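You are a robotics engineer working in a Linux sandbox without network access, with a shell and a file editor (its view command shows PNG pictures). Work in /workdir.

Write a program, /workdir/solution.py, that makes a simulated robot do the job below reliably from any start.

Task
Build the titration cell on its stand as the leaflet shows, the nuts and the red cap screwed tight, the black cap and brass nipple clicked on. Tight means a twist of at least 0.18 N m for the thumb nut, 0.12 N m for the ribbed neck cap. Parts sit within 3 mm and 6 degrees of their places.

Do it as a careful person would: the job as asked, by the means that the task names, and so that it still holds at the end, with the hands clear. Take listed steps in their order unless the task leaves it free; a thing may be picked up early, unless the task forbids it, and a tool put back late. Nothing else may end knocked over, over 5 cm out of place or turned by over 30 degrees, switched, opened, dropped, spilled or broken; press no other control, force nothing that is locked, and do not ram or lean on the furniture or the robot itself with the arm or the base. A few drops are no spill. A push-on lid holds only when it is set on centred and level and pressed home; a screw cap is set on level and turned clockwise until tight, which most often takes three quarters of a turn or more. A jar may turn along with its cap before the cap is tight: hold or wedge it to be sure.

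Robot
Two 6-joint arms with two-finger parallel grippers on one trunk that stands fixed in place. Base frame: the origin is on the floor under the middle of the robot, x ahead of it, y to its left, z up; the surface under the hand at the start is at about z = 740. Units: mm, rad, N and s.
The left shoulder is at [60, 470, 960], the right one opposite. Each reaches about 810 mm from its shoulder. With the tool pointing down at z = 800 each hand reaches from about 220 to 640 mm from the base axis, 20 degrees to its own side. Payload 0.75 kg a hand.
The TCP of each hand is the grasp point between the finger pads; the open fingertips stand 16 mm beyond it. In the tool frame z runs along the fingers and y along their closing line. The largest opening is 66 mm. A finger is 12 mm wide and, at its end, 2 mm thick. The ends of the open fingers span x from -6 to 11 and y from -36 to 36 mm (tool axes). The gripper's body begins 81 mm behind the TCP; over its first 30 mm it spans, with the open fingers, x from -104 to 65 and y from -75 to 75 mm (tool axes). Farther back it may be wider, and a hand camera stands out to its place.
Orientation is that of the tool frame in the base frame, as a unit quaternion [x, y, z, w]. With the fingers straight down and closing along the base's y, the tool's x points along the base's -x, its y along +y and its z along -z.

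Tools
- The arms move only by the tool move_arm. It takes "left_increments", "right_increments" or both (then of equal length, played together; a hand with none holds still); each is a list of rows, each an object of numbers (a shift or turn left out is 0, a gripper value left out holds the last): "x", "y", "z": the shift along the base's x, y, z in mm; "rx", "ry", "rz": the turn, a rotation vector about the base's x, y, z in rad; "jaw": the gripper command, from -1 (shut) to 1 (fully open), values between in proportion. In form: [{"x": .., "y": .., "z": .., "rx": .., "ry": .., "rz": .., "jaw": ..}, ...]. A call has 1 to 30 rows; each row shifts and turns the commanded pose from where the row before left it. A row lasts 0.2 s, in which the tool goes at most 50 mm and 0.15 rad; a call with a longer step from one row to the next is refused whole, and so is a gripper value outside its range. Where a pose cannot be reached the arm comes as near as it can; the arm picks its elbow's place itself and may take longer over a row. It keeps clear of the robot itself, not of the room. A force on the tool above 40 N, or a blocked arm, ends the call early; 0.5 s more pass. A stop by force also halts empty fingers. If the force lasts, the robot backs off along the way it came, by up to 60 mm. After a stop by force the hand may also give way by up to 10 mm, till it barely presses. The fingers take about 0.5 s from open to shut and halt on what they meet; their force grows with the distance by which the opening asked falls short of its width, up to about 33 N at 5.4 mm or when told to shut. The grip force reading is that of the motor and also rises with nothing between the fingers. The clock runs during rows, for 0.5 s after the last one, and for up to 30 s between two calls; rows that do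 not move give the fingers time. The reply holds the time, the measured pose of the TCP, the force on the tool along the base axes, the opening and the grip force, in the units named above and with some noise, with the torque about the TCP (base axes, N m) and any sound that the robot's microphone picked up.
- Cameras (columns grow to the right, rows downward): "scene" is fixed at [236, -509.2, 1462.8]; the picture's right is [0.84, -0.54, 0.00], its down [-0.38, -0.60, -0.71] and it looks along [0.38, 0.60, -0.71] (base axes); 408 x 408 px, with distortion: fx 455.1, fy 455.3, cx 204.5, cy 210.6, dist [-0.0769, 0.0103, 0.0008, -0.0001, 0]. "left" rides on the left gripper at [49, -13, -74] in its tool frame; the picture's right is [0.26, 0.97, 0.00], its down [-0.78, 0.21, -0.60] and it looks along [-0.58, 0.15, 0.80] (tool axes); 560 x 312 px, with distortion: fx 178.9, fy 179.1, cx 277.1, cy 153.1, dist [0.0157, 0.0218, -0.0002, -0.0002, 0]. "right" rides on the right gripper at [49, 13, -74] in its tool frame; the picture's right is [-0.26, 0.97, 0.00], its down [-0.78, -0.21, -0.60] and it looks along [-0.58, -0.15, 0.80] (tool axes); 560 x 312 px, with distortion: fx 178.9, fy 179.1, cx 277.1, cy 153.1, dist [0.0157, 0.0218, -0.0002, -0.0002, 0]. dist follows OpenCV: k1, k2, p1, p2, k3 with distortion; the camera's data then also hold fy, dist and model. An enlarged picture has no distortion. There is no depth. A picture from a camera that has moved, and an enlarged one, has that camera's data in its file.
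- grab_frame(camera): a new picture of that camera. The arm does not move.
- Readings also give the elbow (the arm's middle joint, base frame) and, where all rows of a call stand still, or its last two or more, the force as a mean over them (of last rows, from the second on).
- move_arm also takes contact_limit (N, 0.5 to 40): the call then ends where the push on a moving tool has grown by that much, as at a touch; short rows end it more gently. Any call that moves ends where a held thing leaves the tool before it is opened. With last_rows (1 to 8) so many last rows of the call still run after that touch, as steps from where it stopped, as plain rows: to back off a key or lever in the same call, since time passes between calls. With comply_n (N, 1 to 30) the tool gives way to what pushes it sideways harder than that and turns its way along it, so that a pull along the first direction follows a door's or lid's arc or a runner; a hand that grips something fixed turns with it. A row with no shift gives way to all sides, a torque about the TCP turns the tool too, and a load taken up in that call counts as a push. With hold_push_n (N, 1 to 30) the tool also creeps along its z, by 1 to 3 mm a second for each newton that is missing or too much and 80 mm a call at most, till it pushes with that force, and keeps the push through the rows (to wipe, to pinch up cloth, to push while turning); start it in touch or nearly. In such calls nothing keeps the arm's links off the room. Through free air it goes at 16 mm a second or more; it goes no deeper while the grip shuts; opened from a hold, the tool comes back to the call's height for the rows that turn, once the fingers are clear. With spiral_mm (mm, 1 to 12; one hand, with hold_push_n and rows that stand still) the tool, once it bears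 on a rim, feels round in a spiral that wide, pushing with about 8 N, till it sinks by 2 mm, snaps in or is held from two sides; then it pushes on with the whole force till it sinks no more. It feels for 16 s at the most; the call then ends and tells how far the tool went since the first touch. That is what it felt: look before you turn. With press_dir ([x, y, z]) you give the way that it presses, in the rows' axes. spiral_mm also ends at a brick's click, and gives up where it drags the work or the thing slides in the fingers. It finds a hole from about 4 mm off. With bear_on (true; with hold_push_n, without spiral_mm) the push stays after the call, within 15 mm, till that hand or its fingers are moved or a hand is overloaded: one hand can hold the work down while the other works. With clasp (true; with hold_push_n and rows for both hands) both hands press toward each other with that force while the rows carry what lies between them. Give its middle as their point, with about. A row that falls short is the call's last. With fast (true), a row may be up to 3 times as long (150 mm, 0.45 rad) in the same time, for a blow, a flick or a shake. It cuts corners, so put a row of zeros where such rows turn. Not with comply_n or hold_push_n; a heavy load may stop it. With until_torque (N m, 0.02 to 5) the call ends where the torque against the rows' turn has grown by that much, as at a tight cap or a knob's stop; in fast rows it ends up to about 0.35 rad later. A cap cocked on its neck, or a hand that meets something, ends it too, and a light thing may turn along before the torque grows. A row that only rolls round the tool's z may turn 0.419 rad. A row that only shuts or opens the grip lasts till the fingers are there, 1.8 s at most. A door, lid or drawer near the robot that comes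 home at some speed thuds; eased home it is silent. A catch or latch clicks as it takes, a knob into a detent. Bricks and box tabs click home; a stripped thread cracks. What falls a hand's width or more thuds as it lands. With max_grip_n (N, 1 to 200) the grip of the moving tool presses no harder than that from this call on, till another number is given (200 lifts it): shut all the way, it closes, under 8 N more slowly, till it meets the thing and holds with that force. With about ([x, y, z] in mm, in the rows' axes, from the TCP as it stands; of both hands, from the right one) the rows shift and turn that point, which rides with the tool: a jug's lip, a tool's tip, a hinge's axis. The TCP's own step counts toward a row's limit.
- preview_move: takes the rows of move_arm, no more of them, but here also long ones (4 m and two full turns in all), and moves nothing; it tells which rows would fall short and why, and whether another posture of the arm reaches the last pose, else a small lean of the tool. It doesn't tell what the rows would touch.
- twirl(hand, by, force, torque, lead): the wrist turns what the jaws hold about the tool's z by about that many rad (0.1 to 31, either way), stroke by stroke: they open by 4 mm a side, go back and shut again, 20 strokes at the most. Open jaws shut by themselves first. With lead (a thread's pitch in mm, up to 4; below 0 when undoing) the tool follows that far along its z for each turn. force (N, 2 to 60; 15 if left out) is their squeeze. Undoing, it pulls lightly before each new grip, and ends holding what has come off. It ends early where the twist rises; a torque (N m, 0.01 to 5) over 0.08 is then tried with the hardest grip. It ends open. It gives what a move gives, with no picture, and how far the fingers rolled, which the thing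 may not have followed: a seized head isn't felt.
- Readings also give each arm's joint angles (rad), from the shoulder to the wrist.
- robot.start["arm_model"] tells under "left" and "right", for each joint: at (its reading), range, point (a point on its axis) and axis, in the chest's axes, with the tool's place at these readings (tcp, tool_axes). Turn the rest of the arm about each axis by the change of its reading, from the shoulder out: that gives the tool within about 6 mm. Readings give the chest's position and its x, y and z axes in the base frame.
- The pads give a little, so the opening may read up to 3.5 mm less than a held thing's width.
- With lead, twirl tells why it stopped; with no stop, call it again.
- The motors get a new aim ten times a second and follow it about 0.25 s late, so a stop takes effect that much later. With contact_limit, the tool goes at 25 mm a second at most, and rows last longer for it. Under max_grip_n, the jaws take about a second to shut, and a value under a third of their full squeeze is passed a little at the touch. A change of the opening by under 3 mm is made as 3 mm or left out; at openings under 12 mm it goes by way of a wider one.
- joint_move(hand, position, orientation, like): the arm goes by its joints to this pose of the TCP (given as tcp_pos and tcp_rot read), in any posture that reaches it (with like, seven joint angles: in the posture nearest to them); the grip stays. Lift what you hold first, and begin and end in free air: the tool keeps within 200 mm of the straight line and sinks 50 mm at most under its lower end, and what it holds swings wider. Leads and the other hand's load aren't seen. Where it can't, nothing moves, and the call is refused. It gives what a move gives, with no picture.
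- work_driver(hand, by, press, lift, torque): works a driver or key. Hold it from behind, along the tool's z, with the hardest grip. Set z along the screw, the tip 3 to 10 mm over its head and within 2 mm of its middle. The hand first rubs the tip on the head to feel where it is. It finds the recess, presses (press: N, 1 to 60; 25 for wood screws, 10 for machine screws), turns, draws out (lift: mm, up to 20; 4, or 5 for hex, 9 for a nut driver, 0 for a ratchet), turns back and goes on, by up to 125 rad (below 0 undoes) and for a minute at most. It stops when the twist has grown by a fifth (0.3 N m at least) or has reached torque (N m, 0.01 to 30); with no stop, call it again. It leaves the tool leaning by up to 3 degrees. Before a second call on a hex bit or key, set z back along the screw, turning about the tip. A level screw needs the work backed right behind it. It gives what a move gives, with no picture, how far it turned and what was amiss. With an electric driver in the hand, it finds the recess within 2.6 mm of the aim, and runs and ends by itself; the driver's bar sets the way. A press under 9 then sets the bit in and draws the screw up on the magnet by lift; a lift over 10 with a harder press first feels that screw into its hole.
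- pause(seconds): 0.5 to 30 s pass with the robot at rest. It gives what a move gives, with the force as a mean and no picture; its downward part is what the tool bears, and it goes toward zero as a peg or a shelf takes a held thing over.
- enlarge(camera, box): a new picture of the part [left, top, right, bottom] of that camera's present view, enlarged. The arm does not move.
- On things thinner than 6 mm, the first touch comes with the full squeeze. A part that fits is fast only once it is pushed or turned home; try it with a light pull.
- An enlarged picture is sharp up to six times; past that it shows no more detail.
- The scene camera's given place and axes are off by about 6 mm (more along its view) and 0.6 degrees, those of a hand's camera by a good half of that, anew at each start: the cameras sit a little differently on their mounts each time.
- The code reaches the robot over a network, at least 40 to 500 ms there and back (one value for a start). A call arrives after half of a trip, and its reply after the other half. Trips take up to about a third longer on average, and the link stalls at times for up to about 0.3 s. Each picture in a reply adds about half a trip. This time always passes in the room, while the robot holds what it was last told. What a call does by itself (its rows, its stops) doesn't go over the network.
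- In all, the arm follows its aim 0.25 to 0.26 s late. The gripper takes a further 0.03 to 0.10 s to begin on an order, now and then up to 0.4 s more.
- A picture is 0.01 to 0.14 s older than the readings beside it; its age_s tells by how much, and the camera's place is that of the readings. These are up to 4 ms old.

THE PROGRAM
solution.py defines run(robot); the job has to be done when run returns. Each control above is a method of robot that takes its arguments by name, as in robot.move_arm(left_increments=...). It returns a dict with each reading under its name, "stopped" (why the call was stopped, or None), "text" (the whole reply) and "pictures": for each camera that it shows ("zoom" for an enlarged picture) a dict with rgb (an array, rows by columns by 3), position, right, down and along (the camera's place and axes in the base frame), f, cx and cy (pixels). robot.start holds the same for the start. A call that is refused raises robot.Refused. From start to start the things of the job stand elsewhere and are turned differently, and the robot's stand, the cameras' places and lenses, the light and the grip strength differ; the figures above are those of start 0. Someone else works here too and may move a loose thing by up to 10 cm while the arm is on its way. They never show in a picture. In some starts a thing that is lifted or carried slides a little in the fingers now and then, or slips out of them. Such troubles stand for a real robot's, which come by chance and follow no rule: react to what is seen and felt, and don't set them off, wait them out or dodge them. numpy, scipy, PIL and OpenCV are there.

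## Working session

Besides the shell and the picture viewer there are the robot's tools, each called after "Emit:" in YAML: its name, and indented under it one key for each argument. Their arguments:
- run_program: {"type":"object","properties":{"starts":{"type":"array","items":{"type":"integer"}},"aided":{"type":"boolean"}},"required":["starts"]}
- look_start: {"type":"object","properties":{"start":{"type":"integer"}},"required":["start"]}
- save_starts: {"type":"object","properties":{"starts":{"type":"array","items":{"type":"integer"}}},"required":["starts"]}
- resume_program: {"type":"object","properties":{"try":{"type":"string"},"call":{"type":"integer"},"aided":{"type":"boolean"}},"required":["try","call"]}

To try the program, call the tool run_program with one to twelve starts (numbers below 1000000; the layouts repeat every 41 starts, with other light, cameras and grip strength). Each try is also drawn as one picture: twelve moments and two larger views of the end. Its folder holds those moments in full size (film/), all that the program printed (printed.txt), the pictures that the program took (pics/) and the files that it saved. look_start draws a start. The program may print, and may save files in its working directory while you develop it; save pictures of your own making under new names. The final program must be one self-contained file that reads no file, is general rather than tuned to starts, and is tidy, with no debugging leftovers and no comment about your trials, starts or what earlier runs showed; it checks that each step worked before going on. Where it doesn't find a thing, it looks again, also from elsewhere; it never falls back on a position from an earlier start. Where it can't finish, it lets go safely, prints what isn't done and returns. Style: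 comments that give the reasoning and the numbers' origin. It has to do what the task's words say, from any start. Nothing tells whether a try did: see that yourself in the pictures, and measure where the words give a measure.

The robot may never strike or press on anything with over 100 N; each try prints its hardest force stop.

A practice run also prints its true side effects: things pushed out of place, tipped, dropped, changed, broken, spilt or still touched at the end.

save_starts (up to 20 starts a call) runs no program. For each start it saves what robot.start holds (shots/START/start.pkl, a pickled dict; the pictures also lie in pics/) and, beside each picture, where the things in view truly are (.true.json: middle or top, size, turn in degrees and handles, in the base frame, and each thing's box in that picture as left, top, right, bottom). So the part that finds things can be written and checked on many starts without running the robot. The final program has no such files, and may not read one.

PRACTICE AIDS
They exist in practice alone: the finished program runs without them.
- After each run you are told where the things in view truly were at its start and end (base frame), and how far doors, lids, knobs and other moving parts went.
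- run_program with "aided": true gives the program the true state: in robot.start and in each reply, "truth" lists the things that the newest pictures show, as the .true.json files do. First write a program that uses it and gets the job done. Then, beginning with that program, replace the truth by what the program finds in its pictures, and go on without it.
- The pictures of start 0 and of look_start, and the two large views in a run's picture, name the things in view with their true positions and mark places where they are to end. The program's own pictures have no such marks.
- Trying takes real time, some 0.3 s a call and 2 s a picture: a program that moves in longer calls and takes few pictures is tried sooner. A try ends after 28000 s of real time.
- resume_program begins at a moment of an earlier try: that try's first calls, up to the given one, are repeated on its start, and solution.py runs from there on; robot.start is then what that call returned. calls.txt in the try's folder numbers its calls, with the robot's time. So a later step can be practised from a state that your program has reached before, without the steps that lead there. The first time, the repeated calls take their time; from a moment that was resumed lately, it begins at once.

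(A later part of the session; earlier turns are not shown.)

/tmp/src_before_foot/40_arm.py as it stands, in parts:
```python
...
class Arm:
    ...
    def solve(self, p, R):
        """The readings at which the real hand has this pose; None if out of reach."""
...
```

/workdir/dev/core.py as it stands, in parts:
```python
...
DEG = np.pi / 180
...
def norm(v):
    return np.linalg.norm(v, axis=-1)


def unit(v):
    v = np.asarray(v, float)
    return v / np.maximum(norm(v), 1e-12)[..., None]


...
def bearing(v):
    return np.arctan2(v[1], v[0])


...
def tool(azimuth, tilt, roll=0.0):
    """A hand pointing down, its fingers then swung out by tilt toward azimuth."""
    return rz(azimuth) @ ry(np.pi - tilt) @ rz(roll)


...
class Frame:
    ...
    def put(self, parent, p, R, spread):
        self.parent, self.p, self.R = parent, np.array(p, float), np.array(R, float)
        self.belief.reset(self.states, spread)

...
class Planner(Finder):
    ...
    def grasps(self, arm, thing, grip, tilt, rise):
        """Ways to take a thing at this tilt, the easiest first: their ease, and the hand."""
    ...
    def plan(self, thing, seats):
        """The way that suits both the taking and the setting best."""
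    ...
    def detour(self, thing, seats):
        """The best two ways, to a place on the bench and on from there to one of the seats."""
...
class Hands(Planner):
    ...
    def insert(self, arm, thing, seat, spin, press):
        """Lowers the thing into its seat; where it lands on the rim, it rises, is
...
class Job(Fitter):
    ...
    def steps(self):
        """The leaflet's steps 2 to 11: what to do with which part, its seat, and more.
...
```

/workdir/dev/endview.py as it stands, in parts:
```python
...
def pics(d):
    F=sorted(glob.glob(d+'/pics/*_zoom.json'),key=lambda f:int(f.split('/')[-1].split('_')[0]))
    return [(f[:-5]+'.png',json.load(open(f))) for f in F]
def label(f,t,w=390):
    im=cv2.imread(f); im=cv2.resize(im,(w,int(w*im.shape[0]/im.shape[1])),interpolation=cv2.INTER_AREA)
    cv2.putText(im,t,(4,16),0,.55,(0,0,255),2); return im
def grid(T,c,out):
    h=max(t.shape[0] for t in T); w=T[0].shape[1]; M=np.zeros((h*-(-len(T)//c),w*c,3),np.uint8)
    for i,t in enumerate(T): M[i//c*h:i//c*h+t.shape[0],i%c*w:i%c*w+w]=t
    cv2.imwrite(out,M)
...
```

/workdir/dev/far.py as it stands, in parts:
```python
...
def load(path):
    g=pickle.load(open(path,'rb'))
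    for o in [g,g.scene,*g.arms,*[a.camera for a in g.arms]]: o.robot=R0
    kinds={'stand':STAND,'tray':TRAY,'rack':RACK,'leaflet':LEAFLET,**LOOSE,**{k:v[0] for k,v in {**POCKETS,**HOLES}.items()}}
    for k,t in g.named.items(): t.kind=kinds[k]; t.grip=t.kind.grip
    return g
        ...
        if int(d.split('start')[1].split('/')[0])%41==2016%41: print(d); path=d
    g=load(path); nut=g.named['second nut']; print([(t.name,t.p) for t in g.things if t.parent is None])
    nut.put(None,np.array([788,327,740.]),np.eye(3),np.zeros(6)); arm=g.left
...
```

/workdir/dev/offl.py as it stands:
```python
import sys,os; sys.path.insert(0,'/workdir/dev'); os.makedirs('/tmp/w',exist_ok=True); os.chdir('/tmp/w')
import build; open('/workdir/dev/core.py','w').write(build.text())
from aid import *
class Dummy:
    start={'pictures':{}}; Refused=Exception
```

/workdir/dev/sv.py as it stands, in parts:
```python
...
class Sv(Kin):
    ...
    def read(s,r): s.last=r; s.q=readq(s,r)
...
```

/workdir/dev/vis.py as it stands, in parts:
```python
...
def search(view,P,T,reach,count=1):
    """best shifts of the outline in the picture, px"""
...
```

```bash
cd /workdir && cat > /tmp/t.py <<'E'
import sys; sys.path.insert(0,'/workdir/dev')
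from far import *
g=load('/workdir/runs/082_start253/state_first_nut.pkl'); a=g.left
print(a.shoulder,a.limits/DEG,a.errors[12:21],a.errors[15:18]/DEG,a.errors[21:]/DEG,a.errors[:12]/DEG)
lim=a.limits.copy(); a.limits=lim*3+[-9,9]
for tilt in (46,51,57,63,70,77):
    p=np.array([780,328,758.]); q=a.solve(p,tool(bearing(p-a.shoulder),tilt*DEG)); print(tilt,None if q is None else q/DEG)
E
python3 /tmp/t.py; sed -n 1,88p src/40_arm.py
```

```text
[ 59.9 470.  960. ] [[-175.   175. ]
 [-104.    70. ]
 [   2.   178. ]
 [-175.   175. ]
 [  17.8  126. ]
 [-175.   175. ]] [ 0.3  1.   1.4  0.  -0.   0.  -0.   0.  -0.1] [ 0.  -0.6  0. ] [ 0. -0.  0.] [-1.6  0.3  0.7  4.4 -0.6  0.2  0.  -0.  -0.  -0.1 -0.   0. ]
46 [12.9 73.9 33.7 -4.4 26.7 -0. ]
51 [12.9 71.4 41.7 -4.4 16.3  0. ]
57 [12.9 70.1 47.9 -4.7  5.3  0.3]
63 [  12.9   70.2   51.8 -183.9    5.8  179.5]
70 [  12.9   71.4   54.2 -184.1   16.5  179.7]
77 [  12.9   73.7   54.5 -184.2   26.1  179.8]


# ----------------------------------------------------------------------------
# The arms.
# ----------------------------------------------------------------------------

# Link lengths and the upper arm's crook, as they follow from the joints'
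# points in robot.start["arm_model"].
UPPER_ARM, FOREARM, HAND, CROOK = 305.85, 300.0, 199.8, 0.19597
OPENING = 66.0

# How far the real hand may be from the readings. The task's "2 to 6 degrees"
# are mostly fixed offsets of the joints, above all of the wrist's rolls; then come
# bending under the arm's weight (rad per N m) and the shoulder's place and lean.
ARM_SPREAD = [0.03, 0.03, 0.03, 0.045, 0.035, 0.045] + [0, 3e-4, 5e-4, 5e-3, 5e-3, 0] + [2, 2, 2, 0.004, 0.004, 0]
# What that model leaves over; it is new after about 100 mm of travel.
SLACK_SPREAD = [0.25] * 3 + [0.0015] * 3

# A joint stops short of its aim: it sags (rad per N m of weight), and its
# friction holds it back against the way it moves (rad, and rad per N m).
# These are first guesses; Arm.lag learns the rest from the readings.
SAG = np.array([0, -2.4, -1.3, -15, 0, 0]) / 1000
DRAG = np.array([2.6, 7.0, 7.5, 2.0, 3.0, 3.0]) / 1000
LOAD_DRAG = np.array([0, 1.2, 0, 0, 0, 0]) / 1000
# The joints' stiffness (N m per rad), from their lag while the hand presses.
STIFFNESS = np.array([180, 250, 550, 25, 40, 19])


class Arm:
    """Steers the real hand, not the command, and is the frame of that hand."""
    parent = None
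    rides_on = Frame.rides_on
    point = Frame.point

    def __init__(self, robot, belief, side):
        self.robot, self.side, self.sign = robot, side, 1 if side == "right" else -1
        model = robot.start["arm_model"][side]
        self.shoulder = np.add(model["point"][1], robot.start["chest position"])
        self.limits = np.delete(model["range"], 2, 0)      # the third joint is a dummy
        # Near a straight wrist its two rolls race each other, and the hand strays
        # from its readings by degrees. The wrist is therefore kept bent one way.
        self.limits[4, 0] = 0.31
        self.q = np.delete(model["at"], 2)
        self.gap, self.force = robot.start[side + "_finger_gap"], np.zeros(3)
        self.errors = np.zeros(len(ARM_SPREAD) + len(SLACK_SPREAD))
        belief.enlist(self, ARM_SPREAD + SLACK_SPREAD)
        self.way, self.lag = np.ones(6), np.zeros((2, 6))
        self.aim = self.command = self.other = None
        self.held = 0.0      # the opening with which it holds a thing
        self.shut = self.snapped = False

    # --- kinematics ---

    def chain(self, q):
        """The hand's pose, and each joint's axis and a point on it."""
        swung = rz(self.sign * q[0])
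        elbow = self.shoulder + swung @ ry(q[1] + CROOK)[:, 2] * UPPER_ARM
        fore = swung @ ry(q[1] + q[2])
        wrist = elbow + fore[:, 2] * FOREARM
        rolled = fore @ rz(self.sign * q[3])
        R = rolled @ ry(q[4]) @ rz(self.sign * q[5])
        axes = np.array([self.sign * EZ, swung[:, 1], swung[:, 1],
                         self.sign * fore[:, 2], rolled[:, 1], self.sign * R[:, 2]])
        pivots = np.array([self.shoulder, self.shoulder, elbow, wrist, wrist, wrist])
        return wrist + R[:, 2] * HAND, R, axes, pivots

    def rates(self, q):
        p, _, axes, pivots = self.chain(q)
        return np.vstack([np.cross(axes, p - pivots).T, axes.T])

    def weight(self, q):
        """Torque of the arm's weight at each joint (N m), from rough masses (kg)."""
        _, R, axes, pivots = self.chain(q)
        shoulder, elbow, wrist = pivots[1:4]
        places = np.array([(shoulder + elbow) / 2, (elbow + wrist) / 2, wrist, wrist + 80 * R[:, 2]])
        masses = np.array([1.2, 1.0, 0.4, 0.9]) * (np.arange(6)[:, None] <= [1, 2, 3, 5])
        moments = masses @ places - masses.sum(1)[:, None] * pivots
        return -9.81e-3 * (moments[:, 1] * axes[:, 0] - moments[:, 0] * axes[:, 1])

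    def bent(self, q):
        return q + self.errors[:6] + self.errors[6:12] * self.weight(q)

    def pose(self, q=None):
        """Where the real hand is at these readings."""
        p, R, _, _ = self.chain(self.bent(self.q if q is None else q))
        W, e = turn(self.errors[15:18]), self.errors
        return self.shoulder + W @ (p - self.shoulder) + e[12:15] + e[18:21], turn(e[21:]) @ W @ R
```

```bash
cd /workdir && cat > /tmp/t.py <<'E'
import sys; sys.path.insert(0,'/workdir/dev')
from far import *
g=load('/workdir/runs/082_start253/state_first_nut.pkl'); a=g.left
nut=g.named['second nut']; seat=[s for s in g.steps() if s[1]=='second nut'][0][2]
u=unit((np.array([788,327,740.])-a.shoulder)*[1,1,0])
for r in (680,690,700,705,710,715,720,725,730,735):
    nut.put(None,np.r_[(a.shoulder+r*u)[:2],740],np.eye(3),np.zeros(6))
    print(r,[round(g.grasps(a,nut,nut.grip,t,30)[0][0]) if np.isfinite(g.grasps(a,nut,nut.grip,t,30)[0][0]) else None for t in g.TILTS[4:]],round(g.plan(nut,[seat]).ease),[round(w.ease) for w in g.detour(nut,[seat])])
E
python3 /tmp/t.py
python3 - <<'E'
import glob,re,numpy as np,pickle,sys
sys.path.insert(0,'/workdir/dev')
# moves of loose things by the other worker, from dev logs
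out=[]
for f in sorted(glob.glob('/workdir/runs/0[4-9]*/log.txt')):
    L=open(f).read().splitlines(); last={}
    for i,l in enumerate(L):
        m=re.search(r'^\d+ find (.+?) (\d\.\d\d) \[([^\]]*)\]',l)
        if m:
            p=np.array(m[3].split(),float)
            if m[1] in last and any('not where it was' in x for x in L[lastlost:lastlost+1]):
                d=np.linalg.norm((p-last[m[1]])[:2])
                if 25<d<115: out.append((m[1],round(d),round(np.hypot(last[m[1]][0]-60,last[m[1]][1]-470)),round(np.hypot(p[0]-60,p[1]-470)),f.split('/')[3]))
            last[m[1]]=p
        if 'LOST' in l: lastlost=i
print(len(out)); 
for o in sorted(out,key=lambda o:-o[3])[:14]: print(o)
print(sorted(o[1] for o in out))
E
```

```text
680 [3, 3, 2, 2, 2] 6 [7, 6]
690 [2, 1, 1, 1, 1] 4 [6, 6]
700 [-4, 0, -2, -1, -2] 2 [4, 6]
705 [None, -1, -4, -3, -3] 1 [3, 6]
710 [None, -3, -4, -5, -5] -1 [1, 6]
715 [None, -5, -4, None, None] -3 [0, 6]
720 [None, None, -6, None, None] -5 [-3, 6]
725 [None, None, -7, None, None] -6 [-25, -25]
730 [None, None, None, None, None] -25 [-25, -25]
735 [None, None, None, None, None] -25 [-25, -25]
71
('stir bar', 95, 829, 924, '096_start294')
('stir bar', 109, 862, 845, '099_start301')
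('stir bar', 99, 730, 819, '099_start305')
('stir bar', 84, 808, 775, '099_start301')
('cup', 30, 778, 761, '070_start137')
('cup', 31, 733, 746, '086_start258')
('stir bar', 54, 708, 746, '099_start305')
('cup', 28, 736, 741, '086_start258')
('cup', 40, 734, 736, '086_start258')
('cup', 40, 735, 734, '086_start258')
('cup', 29, 741, 734, '086_start258')
('cup', 29, 746, 733, '086_start258')
('stir bar', 51, 660, 711, '075_start205')
('stir bar', 45, 722, 710, '095_start289')
[28, 29, 29, 29, 29, 30, 31, 35, 37, 40, 40, 42, 43, 44, 44, 45, 47, 47, 48, 51, 51, 52, 52, 53, 53, 54, 54, 55, 57, 58, 58, 58, 59, 63, 63, 63, 64, 64, 65, 66, 68, 68, 74, 77, 79, 79, 80, 81, 82, 83, 84, 84, 85, 85, 87, 87, 87, 88, 90, 90, 90, 93, 94, 95, 96, 96, 97, 98, 99, 102, 109]
```

```bash
cd /workdir && cat > dev/endview2.py <<'E'
import sys; sys.argv=sys.argv[:2]
exec(open('/workdir/dev/endview.py').read().split('T=[];E=[]')[0])
T=[];E=[]
for d in sorted(glob.glob('/workdir/runs/%s_*'%sys.argv[1])):
    P=pics(d); s=d.split('start')[-1]; C=[]
    for f,j in P[35:140]:
        ray=np.array(j['along'])+np.array(j['right'])*(280-j['cx'])/j['f']+np.array(j['down'])*(156-j['cy'])/j['f']; ray/=np.linalg.norm(ray)
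        t=np.array(j['position'])+230*ray
        if abs(t[2]-800)<20 and 1040<j['f']<1110 and 330<t[0]<480 and -40<t[1]<160: C.append(f)
    print(s,[c.split('/')[-1] for c in C])
    T+=[label(f,s,260) for f in (C[:1]+C[-1:])]
    E.append(label(P[-2][0],s,390))
grid(T,6,'/tmp/m.png'); grid(E,4,'/tmp/m2.png')
E
python3 dev/endview2.py 110
```

```text
2015 ['305_zoom.png', '342_zoom.png']
2016 ['295_zoom.png', '332_zoom.png']
2017 ['330_zoom.png', '365_zoom.png']
2018 ['299_zoom.png', '336_zoom.png']
2019 ['330_zoom.png', '366_zoom.png']
2020 ['296_zoom.png', '337_zoom.png']
2021 ['306_zoom.png', '342_zoom.png']
2022 ['305_zoom.png', '340_zoom.png']
2023 ['305_zoom.png', '343_zoom.png']
2024 ['302_zoom.png', '400_zoom.png']
2025 ['306_zoom.png', '342_zoom.png']
2026 ['339_zoom.png', '375_zoom.png']
```

View /tmp/m.png

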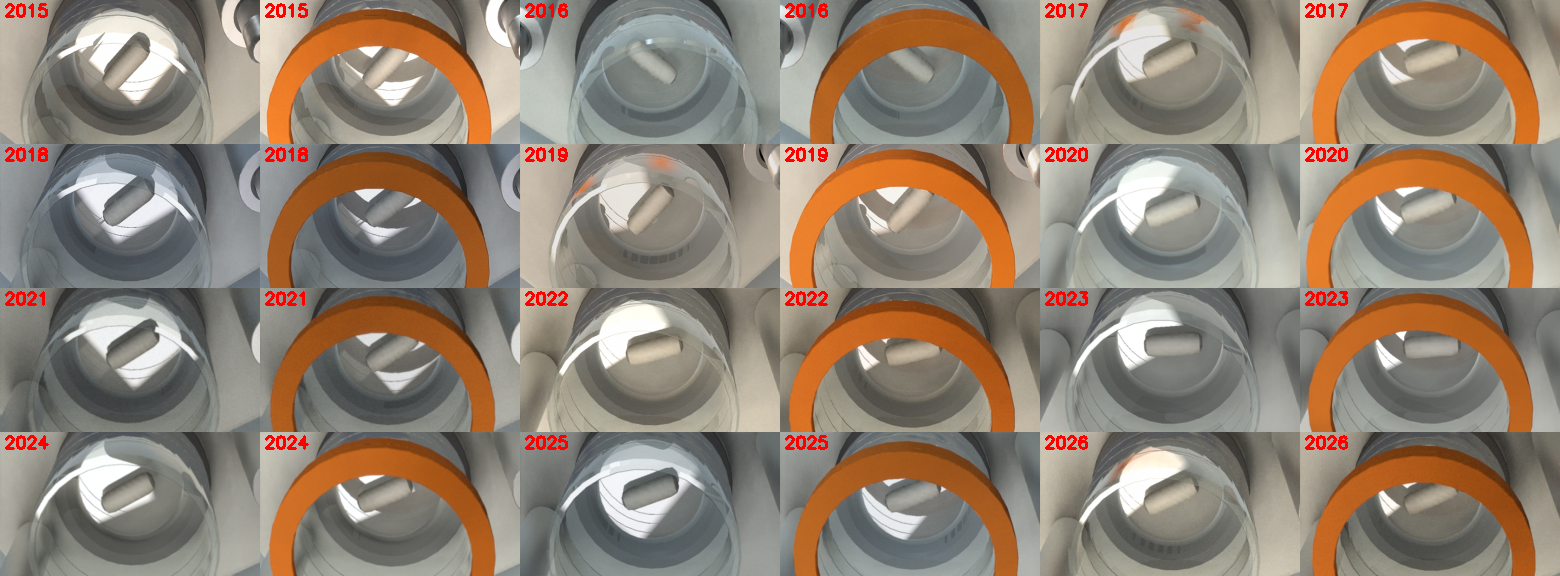

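```bash
cd /workdir && python3 - <<'E'
import glob,cv2,numpy as np
d='runs/110_start2024'
F=sorted(glob.glob(d+'/pics/*_zoom.png'),key=lambda f:int(f.split('/')[-1].split('_')[0]))
C=[l.split()[0] for l in open(d+'/calls.txt') if 'enlarge' in l]
T=[]
for f,c in zip(F,C):
    n=int(f.split('/')[-1].split('_')[0])
    if 302<=n<=400:
        im=cv2.resize(cv2.imread(f),(320,178),interpolation=cv2.INTER_AREA); cv2.putText(im,'%d c%s'%(n,c),(4,16),0,.5,(0,0,255),2); T.append(im); print(n,c,end=' | ')
while len(T)%5: T.append(T[0]*0)
cv2.imwrite('/tmp/m.png',np.vstack([np.hstack(T[i:i+5]) for i in range(0,len(T),5)]))
E
```

```text
302 263 | 305 266 | 307 268 | 320 280 | 321 281 | 333 293 | 334 294 | 338 297 | 340 299 | 351 310 | 352 311 | 364 322 | 365 323 | 368 326 | 370 328 | 381 339 | 383 340 | 396 353 | 397 354 | 400 357 | 
```

View /tmp/m.png

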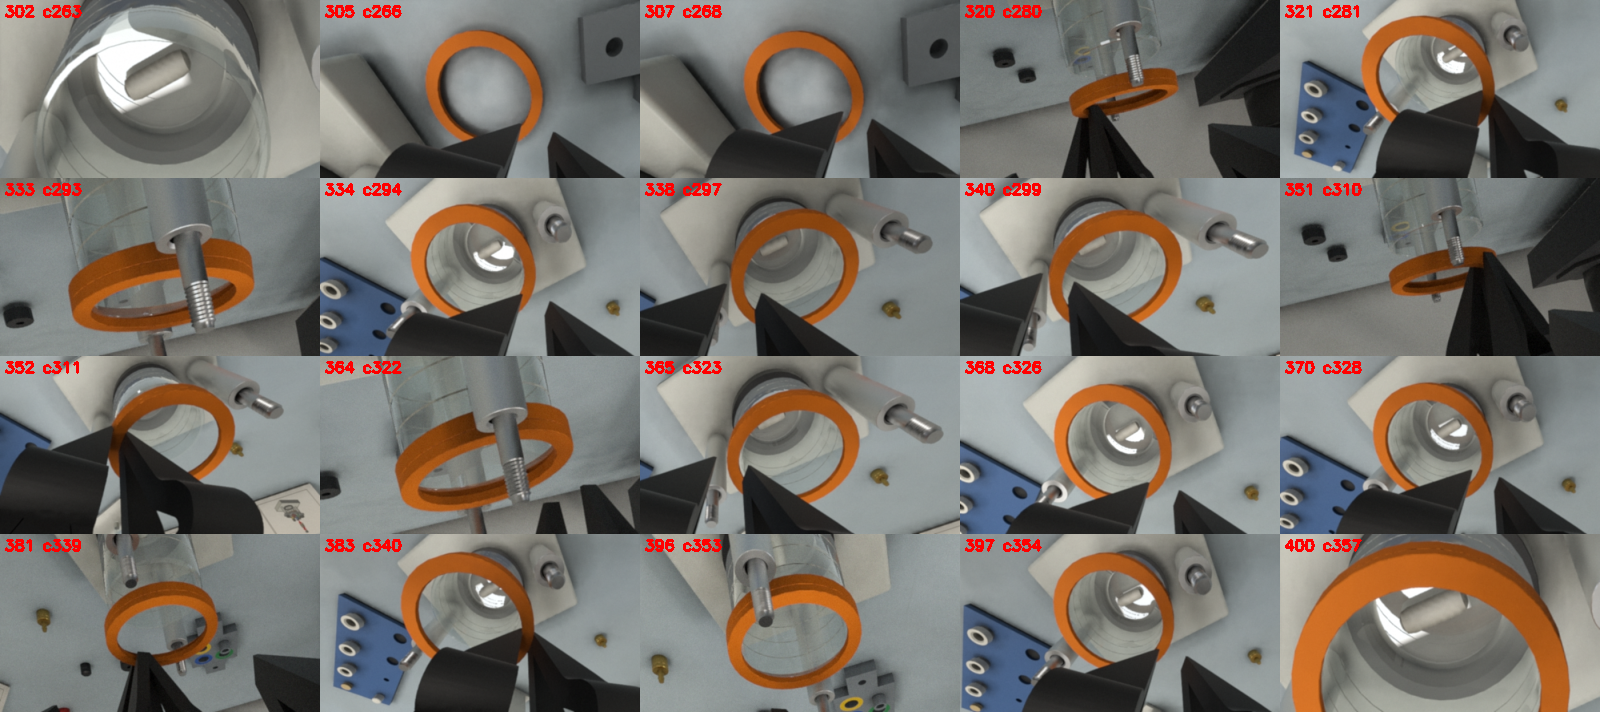

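```bash
cd /workdir; cmp solution.py /tmp/final_110.py && echo same; ls; ls src dev | head -120; wc -l src/*
```

```text
same
dev
pics
runs
shots
solution.py
src
start0
dev:
__pycache__
aid.py
att.py
attic
bardrop.py
bardrop2.py
barturn.py
bp.py
build.py
calib.py
core.py
ctx.sh
dims.py
dropplot.py
drops.py
dropstat.py
dropstat2.py
endview.py
endview2.py
far.py
fitdims.py
fits.py
go.py
grid.py
harness.py
held.py
hyst.py
kin.py
land.py
land2.py
lint.py
live.py
loose.py
margins.py
mont.py
off.py
offl.py
parts.py
pitch.py
poke0.py
pour.py
pv.py
rec.py
refit.py
rel.py
seatstat.py
slides.py
sm.py
sm.sh
standtrack.py
stub.py
sub.py
sur.py
sv.py
tries.py
vis.py

src:
10_geometry.py
20_parts.py
30_belief.py
40_arm.py
50_vision.py
60_bench.py
70_find.py
80_skills.py
82_fasten.py
90_job.py
   223 src/10_geometry.py
   185 src/20_parts.py
   141 src/30_belief.py
   271 src/40_arm.py
   283 src/50_vision.py
   221 src/60_bench.py
   216 src/70_find.py
   379 src/80_skills.py
   118 src/82_fasten.py
   266 src/90_job.py
  2303 total
```

View /tmp/m2.png

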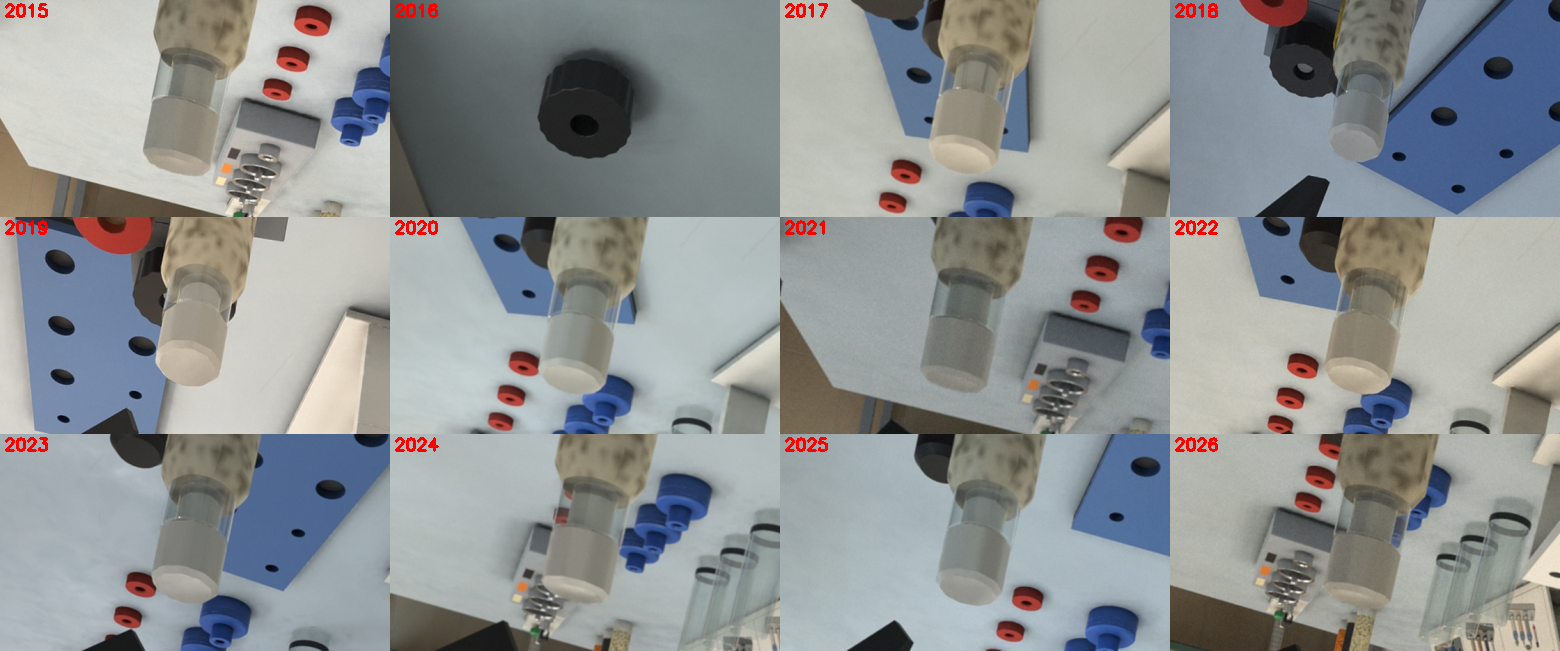

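```bash
cd /workdir; cat src/90_job.py; cat dev/stub.py
```

```text
# ----------------------------------------------------------------------------
# The job.
# ----------------------------------------------------------------------------

class Job(Fitter):
    def __init__(self, robot):
        super().__init__(robot)
        self.to_do, self.flaws = [*POCKETS, *LOOSE, *HOLES], set()

    # --- when something is amiss ---

    def confirm(self, thing):
        """Looks at the stand, the tray or the rack from above. If it is not where it was,
        its outline is sought as far as it may have been moved, which is 10 cm."""
        p, R = thing.p, thing.R
        family, middle = [t for t in self.family(thing) if t in self.things], thing.point(0, 0, thing.kind.top / 2)
        thing.loosen([3, 3, 0, 0, 0, 0.03])
        for view in self.overlook(middle, thing.kind.radius + 15, tilt=0.45, distance=300):
            if self.fit(view, *family):
                return
        guesses = [(None, p, rz(angle) @ R) for angle in np.arange(-0.75, 0.8, 0.15)]
        for swung in (0, 0.6, -0.6):
            for view in self.overlook(middle, thing.kind.radius + 110, None, swung, 0.3, distance=360):
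                if self.try_out(view, thing, guesses, [35, 35, 0.05, 0, 0, 0.05]):
                    return
        thing.put(None, p, R, lying_spread(thing.kind, R))
        self.find(thing)

    def stuck_in(self, thing, slot):
        """Looks whether a thing sits in a seat or a pocket, perhaps high, or cocked in
        its mouth. What one view suggests, the next has to bear out."""
        leans = [np.eye(3)] + [turn(size * rz(k * np.pi / 3)[0]) for size in (0.25, 0.5) for k in range(6)]
        base, at, entry, foot, last = slot.base, slot.at, slot.entry, thing.kind.foot * EZ, thing.pose()
        turned = rz(bearing(base.pose()[1].T @ last[1][:, 0]))
        guesses = ([(base, at + (entry - 4) * EZ + foot - W @ foot, W @ turned) for W in leans]
                   + [(base, at + height * EZ, turned) for height in np.arange(0, entry - 4, 6)])
        middle = base.point(*at + (thing.kind.top + entry) / 2 * EZ)
        size, found = thing.body().size, False
        for swung, tilt in ((0, 0.8), (0.7, 0.5), (-0.7, 0.5), (0.3, 0.2)):
            for view in self.overlook(middle, size + 12, None, swung, tilt, distance=190 + size):
                if found and self.fit(view, thing, least=0.48):
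                    return True
                found = self.try_out(view, thing, guesses, [1.5, 1.5, 3, 0.07, 0.07, 0])
        thing.put(None, *last, np.zeros(6))
        return False

    def recover(self, thing, seat):
        """Finds out how things stand after a hitch: whether the stand is still in its
        place, how the thing is held, or else where it has got to."""
        stand, holder = self.named["stand"], next((arm for arm in self.arms if thing.parent is arm and arm.held), None)
        for arm in self.arms:
            if arm is not holder:
                arm.let_go()
        if holder or thing is stand:
            self.confirm(stand)
            if holder and not self.refit(holder, thing):
                self.put_down(thing)
            return
        # What was let go near its pocket or its seat has most likely dropped into that.
        last, rest = thing.pose(), [t for t in self.things if t is not thing]
        slots = [slot for slot in (thing.home, seat) if slot and norm((slot.pose()[0] - last[0])[:2]) < 40]
        if thing.parent in self.arms:
            self.things = rest
            thing.put(None, *last, np.zeros(6))
        self.confirm(stand)
        self.things = rest
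        self.save("lost")
        for slot in slots:
            if slot is thing.home:
                self.confirm(slot.base)
            if thing.kind is STIR_BAR and slot is seat:
                # The cup's mouth is 62 mm wide, and its wall hides much of what lies in it.
                thing.put(seat.base, seat.at - seat.R[:, 2] * STIR_BAR.top / 2, seat.R, np.zeros(6))
            elif not self.stuck_in(thing, slot):
                continue
            self.things.append(thing)
            return
        self.find(thing, fallen=True)

    def persist(self, thing, seat, step):
        """Does a step until it tells that it has worked."""
        hitch = None
        for _ in range(8):
            try:
                if hitch:
                    self.recover(thing, seat)
                hitch = None
                if step():
                    return
                self.log("AGAIN", thing.name)
            except Hitch as new:
                self.log("LOST", thing.name, new)
                hitch = new
        raise Trouble("the %s does not come right: %s" % (thing.name, hitch or "it is not as it should be"))

    # --- the stand's place ---

    def workplace(self, stand):
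        """Screwing needs an upright hand, which cannot reach the middle of the bench.
        Returns the nearest place for the stand where it can, and what lies in the way."""
        home, R = stand.pose()
        screws = [R @ (*at, 190) for at in (*POSTS, NECK)]
        foot = STAND.skin[STAND.skin[:, 2] < 12][::2] @ R.T
        others = [(t, t.body()) for t in self.things if t.parent is None and t is not stand]

        places = []
        for x, y in itertools.product(range(360, 540, 10), range(0, 170, 10)):
            p = np.array([x, y, TABLE])
            cost = (sum(self.effort(p + at, 0).min() for at in screws)
                    + self.effort(p + 150 * EZ, 0.1).min()       # one hand reaches into the cup,
                    + self.effort(p + 200 * EZ, 0.6).max())      # and both reach the top of the cell
            places.append((cost + 0.02 * norm(p - home), p))
        best = 100, None, None
        for cost, p in sorted(places, key=lambda place: place[0]):
            if cost < best[0]:
                swept = np.vstack([foot + at for at in np.linspace(home, p, 2 + int(norm(p - home) / 20))[1:]])
                near = [t for t, body in others if body.clearance(swept, 20) < 20]
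                cost += sum(4 if t.name in LOOSE else np.inf for t in near)
                best = min(best, (cost, p, near), key=lambda place: place[0])
        self.log("workplace", best[0], home, best[1], [t.name for t in best[2] or ()])
        if best[1] is None:
            raise Trouble("there is no place for the stand within reach")
        return best[1:]

    def drag(self, stand, place):
        """Slides the stand by the wall of its ring, which is low enough not to tip it."""
        ways = []
        for arm, tilt in itertools.product(self.arms, self.TILTS):
            room = Room(self, arm, self.things, alone=True)
            for ease, hand in self.grasps(arm, stand, STAND.grip, tilt, 50):
                there = self.ease(room, compose((place, stand.R), hand), 10, 50)
                ways.append((min(ease, there) - 2 * tilt, arm, hand))
        _, arm, hand = max(ways, key=lambda way: way[0])
        self.grasp(arm, stand, STAND.grip, hand)
        (goal, R), force = compose((place, stand.R), hand), 9
        # The stand's friction is 14 N or more, and a pull that is too strong would carry it too
        # far. So it goes in legs of 35 mm, and the pull grows whenever a leg falls short.
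        while force < 30 and (short := (goal - arm.pose()[0]) * [1, 1, 0]) @ unit(place - stand.p) > 4:
            leg, way = min(norm(short), 35), unit(short)
            self.log("   drag", force, short, arm.force)
            lag = -self.steer(arm, (goal - short + leg * way, R), 6, learn=0, push=force * way) @ way
            if force > 17 and lag > leg - 1.5:
                break      # the arm is at its limit, and needs a new hold
            force += 3 * (lag > 4)
        arm.relax()
        arm.jaw(STAND.grip.width + 10)
        stand.put(None, np.r_[(arm.pose()[0] - stand.R @ hand[0])[:2], TABLE], stand.R, [4, 4, 0.05, 0, 0, 0.1])
        self.rise(arm, 50)
        self.confirm(stand)
        self.log("dragged", stand.p - place, bearing(stand.R[:, 0]) / DEG)

    def pull_near(self, stand):
        place, in_the_way = self.workplace(stand)
        track = [Body(STAND.solids, p, stand.R) for p in np.linspace(stand.p, place, 4)]
        for thing in in_the_way:
            self.persist(thing, None, lambda: self.put_down(thing, track) or True)
        if norm(stand.p - place) > 12:
            self.drag(stand, place)
        return norm(stand.p - place) <= 12

    # --- the steps ---

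    def drop_in(self, bar, seat, along):
        """Lets the bar go 36 mm over the bottom, which is as deep in the cup as the fingers can open."""
        cup, drop = seat.base, 36
        turns = [rz(along - bearing(cup.pose()[1][:, 0]) + end) @ ry(side * np.pi / 2)
                 for end in (0, np.pi) for side in (1, -1)]
        way = self.fetch(bar, [Seat(cup, seat.at + drop * EZ - R[:, 2] * bar.kind.top / 2, seat.entry + 4 - drop, R,
                                    keyed=True, play=4) for R in turns])
        arm, over, hold = way.arm, way.seat, (bar.p, bar.R)
        spin = self.line_up(arm, bar, over)
        # The fingers hide most of the bar, so its hold is better known from the taking.
        bar.put(arm, *hold, self.SLIDE)
        self.sink(arm, self.hand_for(bar, over, spin, 0), (over.entry, 20, 10, 4, 0), 1.0)
        self.log("bar at", cup.body().local(bar.point(0, 0, 12.5)), arm.force)
        arm.jaw(bar.grip.width + over.play)
        bar.put(cup, over.at - drop * EZ, over.R, np.zeros(6))
        self.rise(arm, over.entry + 10)

    def lay_in(self, bar, seat):
        """The stir bar is to lie in the middle of the cup, along the line of the posts. No finger
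        reaches the bottom, so a bar that has bounced astray stays so, and the rest is built."""
        cup, stand = seat.base, self.named["stand"]
        if bar.parent is not cup:
            self.drop_in(bar, seat, bearing(stand.R[:, 0]))
        bar.loosen([5, 5, 0.05, 0, 0, 0.2])
        seen = any(self.fit(view, bar, cup) for swung in (0, 0.6, -0.6)
                   for view in self.overlook(cup.point(0, 0, 20), 30, None, swung, distance=230))
        off, axis = bar.point(0, 0, bar.kind.top / 2) - seat.pose()[0], bar.pose()[1][:, 2]
        self.log("SEATED bar", seen, off @ stand.R, np.arcsin(axis @ stand.R[:, 1]) / DEG)
        if not seen or norm(off) > 3 or abs(axis @ stand.R[:, 1]) > np.sin(6 * DEG):
            self.flaws.add("the stir bar is not seen within 3 mm and 6 degrees of its place in the cup")
        return True

    def seal(self, gasket, seat, bed):
        """Fitting the gasket may turn the cup, so the bar gets another look before the head hides it."""
        return self.place(gasket, seat) and self.lay_in(self.named["stir bar"], bed)

    def steps(self):
        """The leaflet's steps 2 to 11: what to do with which part, its seat, and more.
        The entries are the lengths by which two parts overlap."""
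        t = self.named
        stand, cup, head = t["stand"], t["cup"], t["head"]
        for ordinal, at in zip(("first", "second"), POSTS):
            yield self.place, ordinal + " spacer", Seat(stand, (*at, 40), 107)
        yield self.place, "cup", Seat(stand, (0, 0, 40), 12)
        # The bar goes in before the gasket narrows the cup's mouth.
        bed = Seat(cup, (0, 0, 7.5), 68, ry(np.pi / 2))
        yield self.lay_in, "stir bar", bed
        # A fingertip may land on the cup's rim as early as the gasket's skirt (6 deep) would. The
        # skirt has 2 mm of play, so any landing counts as within, and the look afterwards decides.
        yield self.seal, "gasket", Seat(cup, (0, 0, 75), 6 + 1 + self.WITHIN), bed
        yield self.place, "head", Seat(stand, (0, 0, 119.6), 27.4, keyed=True)
        # The torques leave 0.1 N m for the reading's noise and the wrist's own friction.
        for ordinal, at in zip(("first", "second"), POSTS):
            yield self.screw_on, ordinal + " nut", Seat(stand, (*at, 133.6), 13.4), 0.3
        yield self.place, "septum", Seat(head, (*NECK, 28), -SEPTUM.foot)
        yield self.screw_on, "red cap", Seat(head, (*NECK, 17), 16), 0.22
        # The red cap bars the right hand from the yellow port, which therefore gets
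        # the sleeve that is nearest to the left hand.
        sleeves = {"yellow": "first sleeve", "blue": "second sleeve", "green": "third sleeve"}
        for colour, name in sleeves.items():
            yield self.place, name, Seat(head, (*PORTS[colour], 14), -SLEEVE.foot)
        # The far ports come first, so that the hand need not reach over tall parts.
        for name, colour in (("generator", "blue"), ("indicator", "yellow"), ("gas inlet", "green")):
            yield self.place, name, Seat(t[sleeves[colour]], (0, 0, SLEEVE.top), -t[name].kind.foot)
        yield self.click_on, "nipple", Seat(t["gas inlet"], (0, 0, 19.8), 8), Grip((12.9, 24.8), 5.8)
        yield self.click_on, "black cap", Seat(t["indicator"], (0, 0, 23.75), 8), Grip((17, 21), 6)
        yield self.place, "bead tube", Seat(t["generator"], (0, 0, GENERATOR.top), -BEAD_TUBE.foot)
        yield self.place, "stopper", Seat(t["bead tube"], (0, 0, BEAD_TUBE.top), -STOPPER.foot)

    def fit_part(self, do, name, seat, *more):
        thing = self.named[name]
        self.left.snapped = self.right.snapped = False
        self.persist(thing, seat, lambda: do(thing, seat, *more))
        self.to_do.remove(name)

    def work(self):
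        self.survey()
        stand = self.named["stand"]
        self.persist(stand, None, lambda: self.pull_near(stand))
        for step in self.steps():
            self.fit_part(*step)

    def withdraw(self):
        """Sets down what a hand still holds, and takes both hands clear."""
        for thing in self.things:
            if thing.parent in self.arms and thing.parent.held:
                with contextlib.suppress(Trouble):
                    self.put_down(thing)
        for arm in self.arms:
            with contextlib.suppress(Trouble):
                arm.let_go()
                self.park(arm)


def run(robot):
    job = Job(robot)
    try:
        job.work()
    except Exception as trouble:      # whatever the cause, the hands have to let go and come clear
        job.flaws.add("%s; not fitted: %s" % (trouble, ", ".join(job.to_do)))
    job.withdraw()
    print("Not done: %s." % "; ".join(job.flaws) if job.flaws else "The titration cell is built.")
import sys; sys.path.insert(0,'/workdir/dev')
from go import *
def run(robot): go(robot)
```

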